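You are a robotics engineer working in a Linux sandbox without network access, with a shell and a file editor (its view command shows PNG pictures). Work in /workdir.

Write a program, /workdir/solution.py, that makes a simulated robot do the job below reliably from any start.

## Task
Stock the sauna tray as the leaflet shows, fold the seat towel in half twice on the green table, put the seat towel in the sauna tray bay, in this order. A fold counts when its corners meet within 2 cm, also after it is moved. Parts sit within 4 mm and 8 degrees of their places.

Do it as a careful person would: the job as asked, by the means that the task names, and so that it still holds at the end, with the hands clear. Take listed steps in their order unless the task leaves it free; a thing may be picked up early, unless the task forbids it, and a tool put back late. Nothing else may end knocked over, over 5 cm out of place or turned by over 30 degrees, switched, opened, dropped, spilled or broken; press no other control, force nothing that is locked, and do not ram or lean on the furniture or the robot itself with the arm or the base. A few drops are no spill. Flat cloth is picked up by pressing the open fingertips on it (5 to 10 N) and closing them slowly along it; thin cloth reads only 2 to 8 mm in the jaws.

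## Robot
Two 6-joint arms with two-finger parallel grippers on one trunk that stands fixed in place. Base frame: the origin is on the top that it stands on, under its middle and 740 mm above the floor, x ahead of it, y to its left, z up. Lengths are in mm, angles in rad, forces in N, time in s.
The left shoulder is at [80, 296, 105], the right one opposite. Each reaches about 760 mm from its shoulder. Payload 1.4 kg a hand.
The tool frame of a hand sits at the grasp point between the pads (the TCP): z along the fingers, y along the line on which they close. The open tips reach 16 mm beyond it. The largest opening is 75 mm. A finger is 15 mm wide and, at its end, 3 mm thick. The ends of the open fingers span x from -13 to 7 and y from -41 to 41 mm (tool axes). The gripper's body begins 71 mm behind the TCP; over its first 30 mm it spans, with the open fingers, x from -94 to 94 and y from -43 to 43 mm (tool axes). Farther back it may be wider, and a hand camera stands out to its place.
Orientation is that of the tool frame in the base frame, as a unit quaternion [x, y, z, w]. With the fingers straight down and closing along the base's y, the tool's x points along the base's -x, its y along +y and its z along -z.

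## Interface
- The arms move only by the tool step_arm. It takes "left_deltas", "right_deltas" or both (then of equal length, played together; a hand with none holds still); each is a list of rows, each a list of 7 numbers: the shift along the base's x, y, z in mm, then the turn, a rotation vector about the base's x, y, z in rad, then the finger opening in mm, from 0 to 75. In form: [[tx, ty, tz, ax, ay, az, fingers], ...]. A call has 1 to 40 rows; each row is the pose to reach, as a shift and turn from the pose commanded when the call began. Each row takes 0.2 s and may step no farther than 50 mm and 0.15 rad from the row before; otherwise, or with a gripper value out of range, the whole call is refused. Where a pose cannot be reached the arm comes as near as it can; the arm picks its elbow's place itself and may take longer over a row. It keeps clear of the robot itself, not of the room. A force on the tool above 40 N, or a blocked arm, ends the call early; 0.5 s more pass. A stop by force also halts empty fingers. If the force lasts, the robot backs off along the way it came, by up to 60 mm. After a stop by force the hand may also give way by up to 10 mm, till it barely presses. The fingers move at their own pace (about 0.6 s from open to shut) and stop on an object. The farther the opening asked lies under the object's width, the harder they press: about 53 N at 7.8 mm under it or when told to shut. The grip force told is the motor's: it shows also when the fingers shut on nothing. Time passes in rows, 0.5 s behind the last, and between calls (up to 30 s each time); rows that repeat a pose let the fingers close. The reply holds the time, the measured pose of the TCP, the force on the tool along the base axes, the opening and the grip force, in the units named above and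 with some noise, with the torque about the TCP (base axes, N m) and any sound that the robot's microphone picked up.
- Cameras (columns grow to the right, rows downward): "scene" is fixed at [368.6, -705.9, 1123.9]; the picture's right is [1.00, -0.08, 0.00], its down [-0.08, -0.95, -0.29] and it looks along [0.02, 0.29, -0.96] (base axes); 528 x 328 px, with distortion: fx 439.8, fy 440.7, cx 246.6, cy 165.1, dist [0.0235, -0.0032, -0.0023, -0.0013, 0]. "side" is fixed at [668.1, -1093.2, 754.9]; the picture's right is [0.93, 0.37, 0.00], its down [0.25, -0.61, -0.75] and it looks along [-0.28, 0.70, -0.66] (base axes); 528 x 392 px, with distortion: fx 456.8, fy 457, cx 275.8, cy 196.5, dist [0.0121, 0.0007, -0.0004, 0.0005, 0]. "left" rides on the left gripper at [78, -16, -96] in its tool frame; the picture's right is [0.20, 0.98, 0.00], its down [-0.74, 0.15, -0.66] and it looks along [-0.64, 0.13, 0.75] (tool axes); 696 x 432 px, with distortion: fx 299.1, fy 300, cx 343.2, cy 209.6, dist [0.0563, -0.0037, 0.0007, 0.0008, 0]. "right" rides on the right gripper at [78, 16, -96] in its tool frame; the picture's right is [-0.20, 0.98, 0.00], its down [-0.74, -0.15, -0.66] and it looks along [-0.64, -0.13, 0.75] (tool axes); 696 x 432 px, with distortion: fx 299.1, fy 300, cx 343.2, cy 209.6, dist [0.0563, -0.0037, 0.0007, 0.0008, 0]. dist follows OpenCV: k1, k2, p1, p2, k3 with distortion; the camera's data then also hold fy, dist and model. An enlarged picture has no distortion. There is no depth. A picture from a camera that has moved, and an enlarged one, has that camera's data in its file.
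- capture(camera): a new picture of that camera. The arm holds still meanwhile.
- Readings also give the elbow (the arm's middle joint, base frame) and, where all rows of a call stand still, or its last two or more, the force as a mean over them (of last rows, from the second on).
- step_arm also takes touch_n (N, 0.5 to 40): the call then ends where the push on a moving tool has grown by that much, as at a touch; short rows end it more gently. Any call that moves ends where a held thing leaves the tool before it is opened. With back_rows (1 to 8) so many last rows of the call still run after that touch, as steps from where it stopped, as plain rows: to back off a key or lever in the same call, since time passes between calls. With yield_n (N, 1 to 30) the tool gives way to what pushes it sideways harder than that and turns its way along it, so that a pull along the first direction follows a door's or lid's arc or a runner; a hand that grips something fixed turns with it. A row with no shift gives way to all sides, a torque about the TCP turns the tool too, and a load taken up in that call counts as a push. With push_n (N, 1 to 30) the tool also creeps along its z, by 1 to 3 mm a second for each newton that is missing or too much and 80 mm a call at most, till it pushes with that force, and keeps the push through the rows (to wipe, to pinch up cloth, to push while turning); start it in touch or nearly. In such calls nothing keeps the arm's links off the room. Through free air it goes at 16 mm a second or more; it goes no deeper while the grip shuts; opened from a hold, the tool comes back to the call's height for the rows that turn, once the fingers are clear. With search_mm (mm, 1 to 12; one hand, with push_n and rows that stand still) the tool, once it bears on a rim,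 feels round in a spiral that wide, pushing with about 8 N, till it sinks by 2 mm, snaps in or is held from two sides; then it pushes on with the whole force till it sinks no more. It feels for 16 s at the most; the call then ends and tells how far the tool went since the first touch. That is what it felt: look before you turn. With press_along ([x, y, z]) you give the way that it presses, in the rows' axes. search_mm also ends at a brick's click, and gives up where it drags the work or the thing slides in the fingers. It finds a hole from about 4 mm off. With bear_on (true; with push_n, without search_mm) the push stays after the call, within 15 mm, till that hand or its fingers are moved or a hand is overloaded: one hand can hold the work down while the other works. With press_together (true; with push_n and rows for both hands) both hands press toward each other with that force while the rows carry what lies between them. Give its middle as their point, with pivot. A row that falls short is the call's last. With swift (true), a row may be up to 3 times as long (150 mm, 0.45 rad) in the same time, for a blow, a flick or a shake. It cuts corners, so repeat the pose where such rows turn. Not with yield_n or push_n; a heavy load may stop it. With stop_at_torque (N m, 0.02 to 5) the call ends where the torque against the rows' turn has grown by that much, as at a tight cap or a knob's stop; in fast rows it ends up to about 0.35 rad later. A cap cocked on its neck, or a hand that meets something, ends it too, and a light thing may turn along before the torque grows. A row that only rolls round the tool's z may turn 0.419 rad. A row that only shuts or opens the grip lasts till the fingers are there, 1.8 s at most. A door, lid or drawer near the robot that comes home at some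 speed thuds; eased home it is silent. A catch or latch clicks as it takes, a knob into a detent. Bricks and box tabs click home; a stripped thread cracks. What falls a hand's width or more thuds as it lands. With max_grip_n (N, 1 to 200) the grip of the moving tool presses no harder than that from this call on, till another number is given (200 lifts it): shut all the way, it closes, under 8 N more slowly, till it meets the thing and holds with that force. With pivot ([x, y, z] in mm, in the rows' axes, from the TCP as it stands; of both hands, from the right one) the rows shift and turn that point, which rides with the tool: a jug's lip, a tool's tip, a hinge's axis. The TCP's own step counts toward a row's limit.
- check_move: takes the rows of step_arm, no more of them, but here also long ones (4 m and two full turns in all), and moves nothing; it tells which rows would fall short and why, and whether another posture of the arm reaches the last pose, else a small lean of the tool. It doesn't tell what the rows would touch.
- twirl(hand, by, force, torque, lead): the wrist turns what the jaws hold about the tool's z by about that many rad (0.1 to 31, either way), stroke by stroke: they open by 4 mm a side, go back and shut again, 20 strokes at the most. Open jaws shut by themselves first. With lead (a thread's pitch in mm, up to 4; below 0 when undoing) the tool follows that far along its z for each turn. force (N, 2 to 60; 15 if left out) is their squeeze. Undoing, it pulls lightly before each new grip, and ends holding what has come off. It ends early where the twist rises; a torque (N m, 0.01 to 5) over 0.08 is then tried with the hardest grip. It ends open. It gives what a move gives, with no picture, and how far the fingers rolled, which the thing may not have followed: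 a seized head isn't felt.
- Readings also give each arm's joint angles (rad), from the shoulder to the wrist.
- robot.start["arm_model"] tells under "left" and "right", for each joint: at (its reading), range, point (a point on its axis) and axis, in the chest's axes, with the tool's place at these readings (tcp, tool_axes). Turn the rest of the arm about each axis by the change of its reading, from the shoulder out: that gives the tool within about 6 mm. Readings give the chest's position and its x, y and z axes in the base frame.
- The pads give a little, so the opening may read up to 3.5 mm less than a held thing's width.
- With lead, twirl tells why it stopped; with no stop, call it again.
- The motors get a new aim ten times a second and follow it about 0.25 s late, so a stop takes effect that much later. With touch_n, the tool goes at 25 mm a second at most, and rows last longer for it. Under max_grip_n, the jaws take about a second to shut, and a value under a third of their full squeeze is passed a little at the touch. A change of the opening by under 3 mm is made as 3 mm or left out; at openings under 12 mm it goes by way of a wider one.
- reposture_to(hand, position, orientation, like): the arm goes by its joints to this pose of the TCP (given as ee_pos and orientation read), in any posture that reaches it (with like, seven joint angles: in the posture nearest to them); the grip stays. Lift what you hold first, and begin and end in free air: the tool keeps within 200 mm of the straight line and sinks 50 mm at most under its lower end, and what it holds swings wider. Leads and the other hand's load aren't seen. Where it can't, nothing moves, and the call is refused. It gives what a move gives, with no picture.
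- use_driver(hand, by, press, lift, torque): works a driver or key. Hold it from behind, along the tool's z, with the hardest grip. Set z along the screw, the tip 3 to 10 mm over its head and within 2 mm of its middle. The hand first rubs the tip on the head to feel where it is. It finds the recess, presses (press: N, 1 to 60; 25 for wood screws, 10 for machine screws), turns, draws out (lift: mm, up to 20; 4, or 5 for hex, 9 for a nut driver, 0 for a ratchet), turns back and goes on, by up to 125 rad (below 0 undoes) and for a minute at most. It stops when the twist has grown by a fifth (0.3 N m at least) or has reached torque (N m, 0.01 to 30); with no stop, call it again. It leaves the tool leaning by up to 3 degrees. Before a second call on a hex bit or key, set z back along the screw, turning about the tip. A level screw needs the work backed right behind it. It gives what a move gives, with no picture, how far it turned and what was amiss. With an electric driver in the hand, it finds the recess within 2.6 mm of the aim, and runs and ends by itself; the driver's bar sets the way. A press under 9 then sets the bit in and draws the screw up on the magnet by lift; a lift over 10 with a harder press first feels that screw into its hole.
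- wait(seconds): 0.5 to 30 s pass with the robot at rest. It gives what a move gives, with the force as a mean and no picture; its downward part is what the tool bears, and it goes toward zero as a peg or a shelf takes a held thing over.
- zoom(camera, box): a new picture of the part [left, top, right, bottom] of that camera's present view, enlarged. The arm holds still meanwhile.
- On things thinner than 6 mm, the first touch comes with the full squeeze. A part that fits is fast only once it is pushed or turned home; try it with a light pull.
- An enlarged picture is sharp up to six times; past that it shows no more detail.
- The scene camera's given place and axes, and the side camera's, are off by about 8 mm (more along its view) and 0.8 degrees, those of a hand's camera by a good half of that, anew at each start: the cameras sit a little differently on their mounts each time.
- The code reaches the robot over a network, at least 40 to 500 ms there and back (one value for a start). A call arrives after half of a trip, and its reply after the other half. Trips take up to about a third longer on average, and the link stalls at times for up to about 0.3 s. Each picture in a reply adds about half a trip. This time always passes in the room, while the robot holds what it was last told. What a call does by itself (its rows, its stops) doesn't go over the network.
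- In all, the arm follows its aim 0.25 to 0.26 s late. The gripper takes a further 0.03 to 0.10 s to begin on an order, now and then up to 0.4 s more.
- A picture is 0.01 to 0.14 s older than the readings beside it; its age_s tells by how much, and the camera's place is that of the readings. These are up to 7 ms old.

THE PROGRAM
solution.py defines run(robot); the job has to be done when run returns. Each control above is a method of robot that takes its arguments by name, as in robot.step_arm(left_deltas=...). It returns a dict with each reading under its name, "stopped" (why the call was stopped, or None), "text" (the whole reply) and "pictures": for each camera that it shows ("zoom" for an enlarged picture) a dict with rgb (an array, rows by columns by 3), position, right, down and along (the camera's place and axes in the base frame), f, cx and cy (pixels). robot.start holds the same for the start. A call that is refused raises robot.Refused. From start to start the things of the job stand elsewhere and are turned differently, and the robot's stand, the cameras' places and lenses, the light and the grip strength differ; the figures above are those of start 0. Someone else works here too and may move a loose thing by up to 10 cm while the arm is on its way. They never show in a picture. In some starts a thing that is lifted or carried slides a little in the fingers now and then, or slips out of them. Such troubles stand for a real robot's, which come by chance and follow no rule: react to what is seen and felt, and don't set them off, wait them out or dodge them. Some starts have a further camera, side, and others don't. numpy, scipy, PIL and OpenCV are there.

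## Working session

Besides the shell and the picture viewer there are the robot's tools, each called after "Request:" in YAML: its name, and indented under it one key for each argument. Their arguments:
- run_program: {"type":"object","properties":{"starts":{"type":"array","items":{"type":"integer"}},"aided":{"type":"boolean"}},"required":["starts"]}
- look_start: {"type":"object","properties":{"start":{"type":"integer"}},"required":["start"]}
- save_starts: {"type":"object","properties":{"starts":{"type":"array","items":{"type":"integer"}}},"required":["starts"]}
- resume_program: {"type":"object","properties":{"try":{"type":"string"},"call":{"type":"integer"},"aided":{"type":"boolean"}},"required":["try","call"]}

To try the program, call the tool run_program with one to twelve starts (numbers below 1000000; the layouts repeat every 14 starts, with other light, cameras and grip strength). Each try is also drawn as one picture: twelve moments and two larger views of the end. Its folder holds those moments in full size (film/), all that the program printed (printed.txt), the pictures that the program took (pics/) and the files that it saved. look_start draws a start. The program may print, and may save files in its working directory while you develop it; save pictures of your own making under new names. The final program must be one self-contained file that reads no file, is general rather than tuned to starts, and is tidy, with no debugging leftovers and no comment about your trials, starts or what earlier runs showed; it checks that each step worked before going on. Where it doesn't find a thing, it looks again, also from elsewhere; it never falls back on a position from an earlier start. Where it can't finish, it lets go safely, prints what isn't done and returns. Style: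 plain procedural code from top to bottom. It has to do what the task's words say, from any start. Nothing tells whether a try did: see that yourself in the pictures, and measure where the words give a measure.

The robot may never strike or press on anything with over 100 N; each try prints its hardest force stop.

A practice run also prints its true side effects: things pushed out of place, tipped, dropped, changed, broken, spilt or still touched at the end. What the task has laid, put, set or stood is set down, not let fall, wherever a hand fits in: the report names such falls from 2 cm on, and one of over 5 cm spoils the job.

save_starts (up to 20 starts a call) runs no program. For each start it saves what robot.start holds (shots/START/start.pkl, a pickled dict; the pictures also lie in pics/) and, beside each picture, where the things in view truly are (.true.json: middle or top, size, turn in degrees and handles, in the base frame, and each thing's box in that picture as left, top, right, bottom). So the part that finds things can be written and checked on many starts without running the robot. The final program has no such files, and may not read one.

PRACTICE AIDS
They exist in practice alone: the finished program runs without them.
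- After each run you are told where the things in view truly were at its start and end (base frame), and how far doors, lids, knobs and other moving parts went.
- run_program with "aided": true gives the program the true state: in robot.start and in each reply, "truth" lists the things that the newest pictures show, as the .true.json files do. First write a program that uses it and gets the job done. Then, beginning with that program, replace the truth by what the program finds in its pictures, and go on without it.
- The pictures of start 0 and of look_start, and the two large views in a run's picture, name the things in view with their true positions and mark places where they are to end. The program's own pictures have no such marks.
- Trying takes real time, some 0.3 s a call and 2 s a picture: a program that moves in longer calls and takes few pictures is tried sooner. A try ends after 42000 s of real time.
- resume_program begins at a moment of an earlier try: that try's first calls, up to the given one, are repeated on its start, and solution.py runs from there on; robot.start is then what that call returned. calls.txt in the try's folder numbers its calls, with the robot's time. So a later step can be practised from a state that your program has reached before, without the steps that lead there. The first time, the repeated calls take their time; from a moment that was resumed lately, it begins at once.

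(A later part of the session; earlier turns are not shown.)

```bash
cd /workdir; grep -n "^def " dev/src/60_survey.py dev/src/80_stocking.py dev/src/30_vision.py; sed -n '/^def find_tray/,/^def [a-z_]*(/p' dev/src/60_survey.py; grep -n "check_tray\|find_tray" dev/src/*.py; sed -n '/^def check_tray/,/^def [a-z_]*(/p' dev/src/*.py; sort tmp/a0.txt tmp/a1.txt | tail -9
```

```text
dev/src/60_survey.py:9:def level(pose):
dev/src/60_survey.py:14:def middle_of(thing, pose):
dev/src/60_survey.py:18:def around(thing, pose, margin):
dev/src/60_survey.py:23:def resting_doubt(thing, pose, sideways, yaw):
dev/src/60_survey.py:27:def distinct(thing, poses, scores, spacing, count):
dev/src/60_survey.py:36:def merit(found):
dev/src/60_survey.py:40:def hide_parts(job, view, behind=None):
dev/src/60_survey.py:51:def find_tray(job):
dev/src/60_survey.py:65:def note_room(job, view):
dev/src/60_survey.py:85:def on_table(job, points):
dev/src/60_survey.py:91:def find_leaflet(job, view):
dev/src/60_survey.py:105:def stances(part):
dev/src/60_survey.py:114:def candidates(job, view, name, places):
dev/src/60_survey.py:129:def places_round(point, reach, step):
dev/src/60_survey.py:134:def find_near(job, view, name, point, reach):
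dev/src/60_survey.py:145:def standing(job, part, found):
dev/src/60_survey.py:152:def glimpses(job, views, name):
dev/src/60_survey.py:165:def find_parts(job, camera, least=1.03):
dev/src/60_survey.py:198:def cloth_pixels(view, usable, scale):
dev/src/60_survey.py:212:def towel_mask(job, view):
dev/src/60_survey.py:235:def view_towel(job):
dev/src/60_survey.py:242:def find_towel(job):
dev/src/60_survey.py:249:def find_mount(job, hand):
dev/src/60_survey.py:261:def fit_arm(job, sightings):
dev/src/60_survey.py:278:def tour(job, hand, postures, count):
dev/src/60_survey.py:288:def calibrate(job):
dev/src/60_survey.py:303:def landmarks(view):
dev/src/60_survey.py:313:def match_arms(job, shots):
dev/src/60_survey.py:344:def calibrate_left(job, point):
dev/src/60_survey.py:357:def shift_world(job, change):
dev/src/60_survey.py:367:def survey(job):
dev/src/60_survey.py:381:def begin(robot):
dev/src/60_survey.py:395:def rise(job, hand):
dev/src/80_stocking.py:10:def share_in_sight(view, thing, pose):
dev/src/80_stocking.py:14:def sight(job, view, name):
dev/src/80_stocking.py:28:def park(job, hand):
dev/src/80_stocking.py:33:def face(job, hand, point, near, far):
dev/src/80_stocking.py:44:def forget(job, name):
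dev/src/80_stocking.py:48:def check_parts(job, camera):
dev/src/80_stocking.py:61:def check_tray(job):
dev/src/80_stocking.py:70:def search(job, name):
dev/src/80_stocking.py:91:def look_over(job, name):
dev/src/80_stocking.py:106:def load_pose(job):
dev/src/80_stocking.py:110:def tool_for(job, pose):
dev/src/80_stocking.py:115:def slid(job):
dev/src/80_stocking.py:120:def agreement(view, part, pose, doubt, reach):
dev/src/80_stocking.py:126:def see_load(job):
dev/src/80_stocking.py:149:def lower(job, hand, *goals, step=3.5):
dev/src/80_stocking.py:154:def lift(job, height, step=12):
dev/src/80_stocking.py:158:def stand_off(job, plan, opening):
dev/src/80_stocking.py:168:def take(job, plan):
dev/src/80_stocking.py:197:def let_go(job, opening):
dev/src/80_stocking.py:209:def nudge(job, name):
dev/src/80_stocking.py:219:def carry(job, goal):
dev/src/80_stocking.py:234:def land(job, start, depth):
dev/src/80_stocking.py:240:def set_down(job, rest):
dev/src/80_stocking.py:248:def see_tray(job):
dev/src/80_stocking.py:260:def tipped(part, side, stages):
dev/src/80_stocking.py:271:def roomiest_sides(job, seated):
dev/src/80_stocking.py:281:def tip_in(job, seat, side):
dev/src/80_stocking.py:305:def seat_merits(job, name, tray):
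dev/src/80_stocking.py:316:def check_pocket(job, name):
dev/src/80_stocking.py:334:def insert(job, rest):
dev/src/80_stocking.py:351:def note_slip(job):
dev/src/80_stocking.py:363:def recover(job, name):
dev/src/80_stocking.py:382:def stock(job, name):
dev/src/30_vision.py:5:def patches(mask, size):
dev/src/30_vision.py:10:def bare_table(rgb, colour):
dev/src/30_vision.py:21:def make_view(picture, green=None):
dev/src/30_vision.py:48:def to_pixels(view, points):
dev/src/30_vision.py:53:def project(view, points):
dev/src/30_vision.py:57:def unproject(view, pixels, height):
dev/src/30_vision.py:64:def sample(image, pixels, outside=0):
dev/src/30_vision.py:73:def hide(view, points):
dev/src/30_vision.py:82:def bay_pixels(view, tray):
dev/src/30_vision.py:92:def in_sight(view, pixels):
dev/src/30_vision.py:96:def roughness(view):
dev/src/30_vision.py:104:def shaded_likeness(view, name):
dev/src/30_vision.py:115:def likeness(view, name):
dev/src/30_vision.py:134:def colour_scores(view, thing, poses, thinning=1):
dev/src/30_vision.py:164:def outline(view, thing, pose):
dev/src/30_vision.py:186:def edge_pixels(view, edges, pose):
dev/src/30_vision.py:193:def edge_scores(view, edges, poses, blur):
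dev/src/30_vision.py:204:def fit_edges(view, thing, pose, expected, doubt, reach):
dev/src/30_vision.py:236:def doubt_about(pose, centre, shifts, turns):
dev/src/30_vision.py:246:def match_edges(view, thing, pose, spread):
dev/src/30_vision.py:254:def locate(view, thing, expected, doubt):
def find_tray(job):
    """The tray's pose as the scene camera sees it."""
    view = look(job, "scene")
    centre = unproject(view, cv2.minMaxLoc(cv2.GaussianBlur(likeness(view, "tray"), (0, 0), 20))[3], 0)
    x, y, yaw = grid(np.arange(-75, 76, 15), np.arange(-75, 76, 15), HEADINGS).T
    poses = shift(centre[0] + x, centre[1] + y, 0) @ turn(2, yaw)
    pose = poses[colour_scores(view, TRAY, poses, 3).argmax()]
    view = hide_parts(job, look(job, "scene", around(TRAY, pose, 40)))
    found = locate(view, TRAY, pose, doubt_about(pose, view.pose, 6, 0.012) + resting_doubt(TRAY, pose, 12, 0.08))
    if found.share < 0.55:
        raise Trouble("the tray is not to be seen")
    return found.pose


def note_room(job, view):
dev/src/60_survey.py:51:def find_tray(job):
dev/src/60_survey.py:370:    seen = find_tray(job)
dev/src/80_stocking.py:61:def check_tray(job):
dev/src/80_stocking.py:64:    tray = find_tray(job)
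dev/src/80_stocking.py:72:    check_tray(job)
dev/src/95_folding.py:163:    check_tray(job)
def check_tray(job):
    """Look whether the tray, with what stands in it, has been moved."""
    park(job, "right")
    tray = find_tray(job)
    if norm(around(TRAY, tray, 0) - around(TRAY, job.tray, 0), axis=1).max() > 12:
        job.tray, change = level(tray), level(tray) @ inv(job.tray)
        job.poses.update({name: change @ job.poses[name] for name in job.stocked})


def search(job, name):
start174 | pumi Tt. Tt. Tt. | nail T.. T.. T.. | sand T.. T.. T.. | loti T.. T.. T..
start175 | pumi T.t Tt. Tt. | nail T.. T.. T.. | sand T.. T.. T.. | loti T.. T.. T..
start176 | pumi Tt. Tt. Tt. | nail T.. T.. T.. | sand T.. T.. T.. | loti T.. T.. T..
start177 | pumi Tt. Tt. Tt. | nail T.. T.. T.. | sand T.. T.. T.. | loti T.. T.. T..
start178 | pumi T.. T.. Tt. | nail T.. T.. T.. | sand T.. T.. T.. | loti T.. T.. T..
start179 | pumi t.. t.. t.. | nail ... t.. t.. | sand t.. .t. t.. | loti t.. t.. t..
start182 | pumi Ttt Ttt Ttt | nail T.. T.. T.. | sand T.. T.. T.. | loti T.. T.. T..
start183 | pumi Tt. Tt. Tt. | nail T.. T.. T.. | sand T.. T.. T.. | loti T.. T.. T..
start184 | pumi T.. T.. T.. | nail T.. T.. T.. | sand T.. T.. T.. | loti T.. T.. T..
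```

```bash
cd /workdir; ps aux | grep t154 | head; sed -n 1,260p dev/src/60_survey.py
```

```text
agent    12501  0.0  0.0   4320  2688 ?        S    11:57   0:00 grep t154


# ---------------------------------------------------------------- finding things

PARKED = {"right": np.array([-2.3, -0.2, 1.4, 1.0, 1.57, 0.0]), "left": np.array([0.75, -0.85, 1.8, 1.3, 1.57, 0.0])}
HEADINGS = np.arange(24) * np.pi / 12


def level(pose):
    """The pose set upright on the table."""
    return shift(pose[0, 3], pose[1, 3], 0) @ turn(2, heading(pose[:3, 0]))


def middle_of(thing, pose):
    return apply(pose, np.array([[0, 0, thing.size[2] / 2]]))[..., 0, :]


def around(thing, pose, margin):
    """The corners of a box that encloses the thing with a margin."""
    return apply(pose, grid([-1, 1], [-1, 1], [-1, 1]) * (thing.size / 2 + margin) + [0, 0, thing.size[2] / 2])


def resting_doubt(thing, pose, sideways, yaw):
    return doubt_about(pose, shift(*middle_of(thing, pose)), (sideways, sideways, 0.8), (0.006, 0.006, yaw))


def distinct(thing, poses, scores, spacing, count):
    """The best few of the poses that differ from one another by the spacing or more."""
    poses, chosen = poses[np.argsort(-scores)], []
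    while len(poses) and len(chosen) < count:
        chosen.append(poses[0])
        poses = poses[norm(around(thing, poses, 0) - around(thing, poses[0], 0), axis=2).max(1) > spacing]
    return chosen


def merit(found):
    return found.colour + found.share


def hide_parts(job, view, behind=None):
    """Mask the known parts, or only those that stand nearer to the camera than the given pose."""
    covered = SimpleNamespace(**vars(view))
    covered.hidden = view.hidden.copy()
    for name, pose in job.poses.items():
        if behind is None or norm((pose - view.pose)[:2, 3]) < norm((behind - view.pose)[:2, 3]) - 1:
            for piece in PARTS[name].pieces:
                hide(covered, apply(pose, piece))
    return covered


def find_tray(job):
    """The tray's pose as the scene camera sees it."""
    view = look(job, "scene")
    centre = unproject(view, cv2.minMaxLoc(cv2.GaussianBlur(likeness(view, "tray"), (0, 0), 20))[3], 0)
    x, y, yaw = grid(np.arange(-75, 76, 15), np.arange(-75, 76, 15), HEADINGS).T
    poses = shift(centre[0] + x, centre[1] + y, 0) @ turn(2, yaw)
    pose = poses[colour_scores(view, TRAY, poses, 3).argmax()]
    view = hide_parts(job, look(job, "scene", around(TRAY, pose, 40)))
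    found = locate(view, TRAY, pose, doubt_about(pose, view.pose, 6, 0.012) + resting_doubt(TRAY, pose, 12, 0.08))
    if found.share < 0.55:
        raise Trouble("the tray is not to be seen")
    return found.pose


def note_room(job, view):
    """Add what the view shows of the table's top and of the wall at its edge."""
    green = cv2.morphologyEx(np.uint8((likeness(view, "table") > 0.6) & (view.hidden == 0)), cv2.MORPH_OPEN, np.ones((7, 7)))
    wall = cv2.morphologyEx(np.uint8(likeness(view, "wall") > 0.7) & np.uint8(view.colour[..., 0] > 0.68), cv2.MORPH_OPEN, np.ones((3, 3)))
    pixels = np.argwhere(green - cv2.erode(green, None))[:, ::-1]
    points = unproject(view, pixels, 0)[:, :2]
    close = (norm(points, axis=1) < 1300) & (norm(points - view.pose[:2, 3], axis=1) < 2.5 * view.pose[2, 3])
    walled = cv2.dilate(wall, np.ones((15, 15)))[pixels[:, 1], pixels[:, 0]] > 0
    job.table = cv2.convexHull(np.vstack([job.table, points[close]]).astype(np.float32))[:, 0]
    job.wall_foot = np.vstack([job.wall_foot, points[close & walled & (norm(points, axis=1) < 850)]])
    if len(job.wall_foot) > 30:
        foot = np.unique(np.round(job.wall_foot / 5), axis=0) * 5
        a, b = foot[np.random.default_rng(0).integers(len(foot), size=(2, 200))]
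        across = unit(b - a + 0.1)[:, ::-1] * [1, -1]
        near = abs(foot @ across.T - (a * across).sum(1)) < 10
        dx, dy, x, y = cv2.fitLine(np.float32(foot[near[:, near.sum(0).argmax()]]), cv2.DIST_L2, 0, 0.01, 0.01)[:, 0]
        along = np.array([dx, dy]) * np.sign(dx * y - dy * x)
        job.fixtures["wall"] = solid(shift(x, y, -100) @ turn(2, heading(along)) @ shift(0, 200, 0), (4000, 400, 2000))


def on_table(job, points):
    """How far inside the table's known top the points lie."""
    outward = unit(np.roll(job.table, -1, 0) - job.table)[:, ::-1] * [1, -1]
    return ((job.table * outward).sum(1) - points[..., :2] @ outward.T).min(-1)


def find_leaflet(job, view):
    x, y, yaw = grid(np.arange(-200, 1100, 30), np.arange(-900, 900, 30), HEADINGS).T
    poses = shift(x, y, 0) @ turn(2, yaw) @ turn(0, LEAFLET_LEAN)
    white = sample(cv2.blur(likeness(view, "paper"), (25, 25)), project(view, middle_of(LEAFLET, poses))[:, None])[:, 0]
    facing = (unit(poses[:, :2, 3] - job.tray[:2, 3]) * unit(poses[:, :2, 1])).sum(1)
    poses = poses[(white > 0.3) & (on_table(job, middle_of(LEAFLET, poses)) > 0) & (facing > 0.3)]
    found = max((locate(view, LEAFLET, pose, resting_doubt(LEAFLET, pose, 15, 0.1))
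                 for pose in distinct(LEAFLET, poses, colour_scores(view, LEAFLET, poses, 2), 60, 4)), key=merit, default=None)
    if not found or found.colour < 0.3:
        raise Trouble("the leaflet is not to be seen")
    job.leaflet = found.pose
    job.fixtures["leaflet"] = solid(found.pose @ shift(0, 40, -30), LEAFLET.size + [0, 80, 30])


def stances(part):
    """The ways in which a part can stand or lie with its middle over the origin."""
    lying = [turn(0, np.pi / 2) @ turn(2, k * np.pi / 2) for k in range(1 if part.round else 4 // len(part.turns))]
    poses = [turn(2, HEADINGS[:24 // len(part.turns)])]
    for T in lying:
        poses.append(shift(0, 0, abs(T[2, :3]) @ part.size / 2) @ turn(2, HEADINGS) @ T @ shift(0, 0, -part.size[2] / 2))
    return np.vstack(poses)


def candidates(job, view, name, places):
    """Likely poses of a part at some of these places, and their scores; upright ones on open table are favoured."""
    part = PARTS[name]
    places = np.c_[places[:, :2], ground(job, places)]
    others = [part_solid(other, pose) for other, pose in job.poses.items() if other != name] + list(job.fixtures.values())
    places = places[distance(np.c_[places + [0, 0, 9], np.zeros(len(places))][:, None], others) > 8]
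    alike = np.max([shaded_likeness(view, list(COLOURS)[int(i)]) for i in set(part.skin[:, 7])], 0) * (1 - view.hidden)
    poses = (shift(*places.T)[:, None] @ stances(part)).reshape(-1, 4, 4)
    poses = poses[sample(cv2.blur(alike, (3, 3)), project(view, middle_of(part, poses))[:, None])[:, 0] > 0.4]
    poses = poses[np.argsort(-colour_scores(view, part, poses, 8))[:1200]]
    openness = cv2.blur(np.float32(view.bare | view.bay), (int(min(130 * view.scale, 200)),) * 2)
    favour = 0.3 * sample(openness, project(view, middle_of(part, poses))[:, None])[:, 0] + 0.05 * (poses[:, 2, 2] > 0.5)
    return poses, colour_scores(view, part, poses) + favour


def places_round(point, reach, step):
    offsets = np.arange(-reach, reach + 1, step)
    return grid(point[0] + offsets, point[1] + offsets, [0])


def find_near(job, view, name, point, reach):
    """The best sighting of a part, in any of its stances, within reach of a point, or None."""
    part = PARTS[name]
    poses, scores = candidates(job, view, name, places_round(point, reach, 4 if reach < 30 else 8))
    sightings, stance = [], np.round(poses[:, 2, :3]) @ [1, 2, 3]
    for each in set(stance[scores > scores.max(initial=0) - 0.25]):
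        for pose in distinct(part, poses[stance == each], scores[stance == each], 12, 3):
            sightings.append(locate(view, part, pose, resting_doubt(part, pose, 3, 0.12)))
    return max(sightings, key=merit, default=None)


def standing(job, part, found):
    """A sighting's merit; less on the block, whose pockets look like parts, and less where it cuts into a known part."""
    skin = np.c_[apply(found.pose, part.skin[:, :3]), np.zeros(len(part.skin))]
    clash = distance(skin, [part_solid(*known) for known in job.poses.items()]) < -5
    return merit(found) - 0.2 * (ground(job, middle_of(part, found.pose)) > TRAY_FLOOR) - 0.2 * clash


def glimpses(job, views, name):
    """The few poses of a part that are most worth a closer look. Each view comes with the places that it shows."""
    part, sightings = PARTS[name], []
    poses, scores = map(np.concatenate, zip(*[candidates(job, view, name, spots) for view, spots in views]))
    for pose in distinct(part, poses, scores, 0.7 * part.size[2], 24):
        view = min(views, key=lambda each: norm(each[1] - middle_of(part, pose), axis=1).min())[0]
        sightings.append(locate(hide_parts(job, view, pose), part, pose, resting_doubt(part, pose, 5, 0.15)))
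    for view, _ in views:
        view.likeness.clear()
    scores = np.array([standing(job, part, found) - 0.006 * rank for rank, found in enumerate(sightings)])
    return distinct(part, np.array([found.pose for found in sightings]), scores, 1.2 * part.size[2], min((scores > 0.55).sum(), 3))


def find_parts(job, camera, least=1.03):
    """Look all over the table for the parts whose places are not known; a sighting with less than the least merit may be kept as a hint."""
    places = places_round((400, -200), 650, 8)
    places = places[(on_table(job, places) > 0) & (norm(places - arm_foot("right"), axis=1) < 720)]
    whole = hide_parts(job, look(job, camera))
    eye = whole.pose[:3, 3]
    places = places[norm(places - eye, axis=1) < 2.2 * eye[2]]
    pixels = project(whole, places[:, None] + [[0, 0, 20], [0, 0, 40]])
    busy = sample(likeness(whole, "table") + whole.hidden, pixels, 1).min(1) < 0.3
    busy &= distance(np.c_[places + [0, 0, 20], np.zeros(len(places))][:, None], list(job.fixtures.values())) > 0
    tile_size = whole.size / (4.5 if camera == "scene" else 2)
    tiles, views = np.floor(pixels[:, 0] / tile_size), []
    for tile in np.unique(tiles[busy], axis=0):
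        if (tiles[busy] == tile).all(1).sum() > 3:
            spots, rays = places[(tiles == tile).all(1)], unproject(whole, (tile + grid([-0.3, 1.3], [-0.3, 1.3])) * tile_size, 20) - eye
            view = look(job, camera, eye + unit(rays) * norm(spots.mean(0) - eye))
            hide(view, around(LEAFLET, job.leaflet, 5))
            views.append((view, spots))
    for name in reversed(PARTS):
        part, best, best_score = PARTS[name], None, 0
        for glimpse in [] if name in job.poses or not views else glimpses(job, views, name):
            close = hide_parts(job, look(job, camera, around(part, glimpse, 30)), glimpse)
            found = find_near(job, close, name, middle_of(part, glimpse), 16)
            if found and standing(job, part, found) > best_score:
                best, best_score = found.pose, standing(job, part, found)
            if best_score > 1.28:
                break
        if best_score > least:
            job.poses[name] = best
        elif best_score > 0.72:
            job.hints.append(middle_of(part, best))


def cloth_pixels(view, usable, scale):
    """The pixels that are clearly neither table nor shadow, grown to the sharpest edge round them."""
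    red, blue, light = cv2.split(view.colour)
    table = view.bare
    nearby = cv2.blur(np.float32(np.dstack([light * table * usable, table * usable])), (int(60 * scale) + 9,) * 2)
    light = light - np.minimum(nearby[..., 0] / (nearby[..., 1] + 0.02), 0)
    warmth = red + blue + 0.3 * np.minimum(light, 0)
    shadow = (warmth < 0.1) & (blue - red < 0.2) & (light < -0.3)
    cloth = ~table & (view.rgb.min(2) < 235) & ((warmth > 0.2) & (light > -0.4) | (blue - red > 0.28))
    seeds = np.int32(cv2.erode(np.uint8(table | shadow | ~usable), None) + 2 * cv2.erode(np.uint8(cloth & usable), None))
    labels = cv2.watershed(np.uint8(np.clip(view.colour * [200, 200, 90] + [90, 90, 160], 0, 255)), seeds)
    return (labels != 1) & usable


def towel_mask(job, view):
    """The pixels of the towel, the patch on the table that has the most beige and blue in it; and those where it could be hidden."""
    view, scale = hide_parts(job, view), view.lens[0, 0] / view.pose[2, 3]
    hide(view, around(TRAY, job.tray, 3))
    hide(view, np.vstack([around(LEAFLET, job.leaflet, 11) * [1, 1, upright] for upright in (0, 1)]))
    hide(view, grid([-65, 65], [-65, 65], [0, 115]))
    for hand in SIDE:
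        hide(view, arm_foot(hand) * [1, 1, 0] + grid([-42, 42], [-108, 108], [0, 12]))
    ground = unproject(view, np.dstack(np.meshgrid(*map(np.arange, view.size)))[::4, ::4], 0)
    usable = (cv2.resize(np.float32(on_table(job, ground)), view.hidden.shape[::-1]) > 0) & (view.hidden == 0)
    labels = patches(cloth_pixels(view, usable, scale), 2 * int(1.5 * scale) + 3)
    red, blue, light = view.colour[labels > 0].T
    beige = np.bincount(labels[labels > 0], (abs(red - blue - 0.22) < 0.2) | (light > 0.45), 1)
    stripes = np.bincount(labels[labels > 0], np.clip((blue - red) / 0.3, 0, 1) * ((light < 0.3) | (blue - red > 0.25)), 1)
    likely = np.flatnonzero(beige * stripes > (20 * scale) ** 4)
    if len(likely) == 0:
        raise Trouble("the towel is not to be seen")
    disc = cv2.getStructuringElement(cv2.MORPH_ELLIPSE, (2 * int(12 * scale) + 1,) * 2)
    adjoining = labels[cv2.distanceTransform(np.uint8(labels != (beige * stripes).argmax()), cv2.DIST_L2, 3) < 10 * scale]
    cloth = cv2.morphologyEx(np.uint8(np.isin(labels, np.intersect1d(likely, adjoining))), cv2.MORPH_CLOSE, disc)
    return cv2.fillPoly(cloth, cv2.findContours(cloth, cv2.RETR_EXTERNAL, cv2.CHAIN_APPROX_NONE)[0], 1), np.uint8(~usable)


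def view_towel(job):
    """The scene camera's view, enlarged on the towel."""
    view = look(job, "scene")
    points = unproject(view, np.argwhere(towel_mask(job, view)[0])[:, ::-1], 0)
    return look(job, "scene", grid(*zip(points.min(0) - [50, 50, 0], points.max(0) + [50, 50, 0])))


def find_towel(job):
    """The towel as a solid."""
    view = view_towel(job)
    (x, y), size, degrees = cv2.minAreaRect(np.float32(unproject(view, np.argwhere(towel_mask(job, view)[0])[:, ::-1], 20)[:, :2]))
    return solid(shift(x, y, 0) @ turn(2, np.radians(degrees)), (size[0] - 15, size[1] - 15, 50), min(size) / 2 - 8)


def find_mount(job, hand):
    """Learn how a hand's camera sits on its mount from where it sees the open fingers."""
    set_fingers(job, hand, 75)
    view = make_view(job.robot.capture(camera=hand)["pictures"][hand])
    view.pose, tool = job.arms[hand].mount, np.eye(4)
    doubt = doubt_about(tool, view.pose, (4, 4, 9), 0.008)
    seen, _, share = fit_edges(view, FINGERS, match_edges(view, FINGERS, tool, np.linalg.cholesky(doubt)), tool, doubt, 4)
    if share < 0.6:
        raise Trouble(f"the {hand} camera does not show its fingers")
    job.arms[hand].mount = inv(seen) @ view.pose
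```

```bash
cd /workdir; sed -n 355,401p dev/src/60_survey.py; sed -n 1,105p dev/src/80_stocking.py; sed -n 345,406p dev/src/80_stocking.py
```

```text
def shift_world(job, change):
    """Correct all that the scene camera has found by the same small move."""
    job.tray, job.leaflet, job.scene_pose = change @ [job.tray, job.leaflet, job.scene_pose]
    job.poses = {name: change @ pose for name, pose in job.poses.items()}
    job.table, job.wall_foot = (points @ change[:2, :2].T + change[:2, 3] for points in (job.table, job.wall_foot))
    for name, thing in dict(job.fixtures, towel=job.towel).items():
        if name in ("wall", "leaflet", "towel"):
            thing.inverse = np.float32(thing.inverse @ inv(change))


def survey(job):
    """Find tray, room and parts with the scene camera; the tray then serves to correct that camera's pose."""
    job.poses, job.arms["right"].errors = {}, np.zeros(15)
    seen = find_tray(job)
    job.tray = level(seen)
    job.scene_pose = job.tray @ inv(seen) @ job.scene_pose
    job.table, job.wall_foot = np.zeros((0, 2)), np.zeros((0, 2))
    view = look(job, "scene")
    note_room(job, view)
    find_leaflet(job, view)
    find_parts(job, "scene")
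    job.towel = find_towel(job)


def begin(robot):
    job = SimpleNamespace(robot=robot, reading=robot.start, arms={}, cameras={}, poses={}, fixtures={}, stocked=[], barred=[],
                          hints=[], shunned=[], load=None, tray=None, towel=None, folds=0, rng=np.random.default_rng(0))
    for camera in ("scene", *SIDE):
        job.cameras[camera] = make_view(robot.capture(camera=camera)["pictures"][camera])
    job.scene_pose = job.cameras["scene"].pose
    for hand in SIDE:
        given = inv(links(hand, joints_now(job, hand))[3]) @ job.cameras[hand].pose
        job.arms[hand] = SimpleNamespace(errors=np.zeros(15), mount=given, opening=75.0, sheets=1)
        job.fixtures[hand + " foot"] = solid(shift(*arm_foot(hand)[:2], 0), (72, 230, 68))
    job.fixtures.update(trunk=solid(np.eye(4), (120, 120, 110), 30), mast=solid(np.eye(4), (60, 60, 2000), 30))
    return job


def rise(job, hand):
    """Lift the hand straight out of the things on the table, tipping it forward to reach that high."""
    tool = tool_now(job, hand)
    outward = turn(2, heading(tool[:3, 3] - arm_foot(hand)))
    lifted = outward @ turn(1, -0.9) @ inv(outward) @ tool
    lifted[:3, 3] = tool[:3, 3] + [0, 0, 150]
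    follow(job, {hand: straight(job, hand, lifted)})


# ---------------------------------------------------------------- stocking the tray

GRIP_FORCE = 55
POCKET_DEPTH = TRAY_SIZE[2] - TRAY_FLOOR
PRESS = {"push_n": 7, "press_along": [0, 0, -1]}


def share_in_sight(view, thing, pose):
    return in_sight(view, project(view, apply(pose, thing.skin[:, :3]))).mean()


def sight(job, view, name):
    """A loose part's pose in a view, or None if it is not near where it was. In deep shade its outline has to do."""
    part, pose = PARTS[name], job.poses[name]
    view = hide_parts(job, view, pose)
    doubt = resting_doubt(part, pose, 4, 0.1) + doubt_about(pose, view.pose, 1, 0.003)
    outlined, _, share = fit_edges(view, part, pose, pose, doubt, 7)
    by_outline = SimpleNamespace(pose=outlined, share=share, colour=colour_scores(view, part, outlined[None])[0])
    found = max(by_outline, locate(view, part, pose, doubt), key=merit)
    other = found.share < 0.55 and find_near(job, view, name, middle_of(part, pose), 40)
    if other and other.share > 0.55 and merit(other) > max(merit(found) + 0.2, 1.1):
        return other.pose
    return found.pose if found.share > 0.62 or (merit(found) > 0.7 and found.colour > 0.15) else None


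def park(job, hand):
    if abs(joints_now(job, hand) - PARKED[hand]).max() > 0.05:
        travel(job, hand, PARKED[hand])


def face(job, hand, point, near, far):
    """Take a hand's camera to a nearby view of the point, as much from above as can be."""
    outward = (point - arm_foot(hand)) * [1, 1, 0]
    point = point + unit(outward) * max(95 - norm(outward), 0)
    postures = viewpoints(job, hand, point, near, far, point + 40 * grid([-1, 1], [-1, 1], [-1, 1]) if norm(outward) < 220 else None)
    slant = true_links(job, hand, postures)[3][:, 2, 2]
    effort = abs(postures - joints_now(job, hand)).sum(1) + abs(postures[:, 4:] - [np.pi / 2, 0]).sum(1) + 3 * slant
    effort += job.rng.uniform(0, 0.6, len(effort))
    travel(job, hand, postures[effort.argmin()])


def forget(job, name):
    job.hints.append(middle_of(PARTS[name], job.poses.pop(name)))


def check_parts(job, camera):
    """Forget the places of loose parts that should be in the camera's view and are not."""
    view = look(job, camera)
    for name, pose in list(job.poses.items()):
        close = norm(pose[:3, 3] - view.pose[:3, 3]) < 1.8 * view.pose[2, 3]
        if name not in job.stocked and close and share_in_sight(hide_parts(job, view, pose), PARTS[name], pose) > 0.7:
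            found = sight(job, view if camera in SIDE else look(job, camera, around(PARTS[name], pose, 30)), name)
            if found is None:
                forget(job, name)
            elif camera in SIDE:
                job.poses[name] = found


def check_tray(job):
    """Look whether the tray, with what stands in it, has been moved."""
    park(job, "right")
    tray = find_tray(job)
    if norm(around(TRAY, tray, 0) - around(TRAY, job.tray, 0), axis=1).max() > 12:
        job.tray, change = level(tray), level(tray) @ inv(job.tray)
        job.poses.update({name: change @ job.poses[name] for name in job.stocked})


def search(job, name):
    """Check tray and parts with the scene camera, and look for what is missing, also from the hand."""
    check_tray(job)
    check_parts(job, "scene")
    if len(job.poses) < len(PARTS):
        find_parts(job, "scene")
    tour = [(0.9, 480), (-0.9, 450), (1.6, 300), (0.2, 480), (0.7, 300), (-0.7, 300), (-0.4, 500), (0, 280)]
    for count in range(18):
        if len(job.poses) < len(PARTS) and tour:
            if not job.hints or (count > 1 and count % 2):
                bearing, reach = tour.pop()
                job.hints.append(arm_foot("right") * [1, 1, 0] + reach * turn(2, bearing)[:3, 0])
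            face(job, "right", job.hints.pop(), 240, 360)
            find_parts(job, "right", max(1.03 - 0.04 * count, 0.87))
    job.hints = []
    if name not in job.poses:
        check_pocket(job, name)
    if name not in job.poses:
        raise Trouble(f"the {name} is not to be seen")


def look_over(job, name):
    """Check the loose parts from above the named one, and look anew for those that are not in their places."""
    if len(job.poses) < len(PARTS):
        search(job, name)
    for _ in range(3):
        face(job, "right", middle_of(PARTS[name], job.poses[name]), 230, 300)
        known = len(job.poses)
        check_parts(job, "right")
        if len(job.poses) < known:
            find_parts(job, "right")
        if len(job.poses) >= known and name in job.poses:
            return
        search(job, name)


            let_go(job, job.load.width + RELEASE_PLAY)
            return check_pocket(job, name)
        lift(job, max(TRAY_SIZE[2] - load_pose(job)[2, 3], 0) + 14, 8)
    raise Trouble(f"the {name} does not go into its pocket")


def note_slip(job):
    """A bottle that slips may stay caught by its cap; anything else has fallen where the hand is."""
    part = PARTS[job.load.name]
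    if part.round and 15 < gap(job, "right") < job.load.width:
        job.load.held = job.load.held @ shift(0, 0, inv(job.load.held)[2, 3] - part.size[2] - 3)
        job.load.width, job.load.taken = gap(job, "right") + 1, job.load.held @ shift(0, 0, 8)
    else:
        job.hints.append(middle_of(part, load_pose(job)) * [1, 1, 0])
        job.load = None
        set_fingers(job, "right", [gap(job, "right") + 8])


def recover(job, name):
    """After trouble, get the hand clear, put down what it holds, and look at everything again."""
    over_pocket = job.load and norm((load_pose(job) - pocket_pose(job, job.load.name))[:2, 3]) < 60
    if job.load and not holding(job):
        note_slip(job)
    for height in (40, 20):
        higher = joints_for(job, "right", raised(tool_now(job, "right"), height))
        if tool_now(job, "right")[2, 3] < 140 and joint_room(higher) > 0:
            play(job, paced({"right": np.array([joints_now(job, "right"), higher])}, 10))
    if job.load:
        plan = plan_move(job, job.load.name, [part_solid(job.load.name, pocket_pose(job, job.load.name))], job.load.held)
        if not np.isfinite(plan.score):
            raise Trouble(f"there is no place to put down the {job.load.name}")
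        set_down(job, plan.rest)
    elif over_pocket:
        check_pocket(job, name)
    search(job, name)


def stock(job, name):
    """Get a part into its pocket, by way of other moves if need be."""
    troubles, troubled = [], False
    for _ in range(40):
        try:
            if troubled:
                recover(job, name)
            if name not in job.stocked:
                look_over(job, name)
            if name not in job.stocked:
                plan, troubled = plan_step(job, name), False
                if not np.isfinite(plan.score):
                    nudge(job, name)
                    raise Trouble(f"the hand has no way to take the {name} where it was")
                take(job, plan)
                (insert if plan.pocket else set_down)(job, plan.rest)
        except SETBACKS as trouble:
            troubles.append(str(trouble))
            if troubles.count(str(trouble)) > (9 if "in the fingers" in str(trouble) else 4):
                raise
            print(f"Trying again: {trouble}.")
            troubled = True
        if name in job.stocked:
            return
    raise Trouble(f"the {name} could not be stocked")
```

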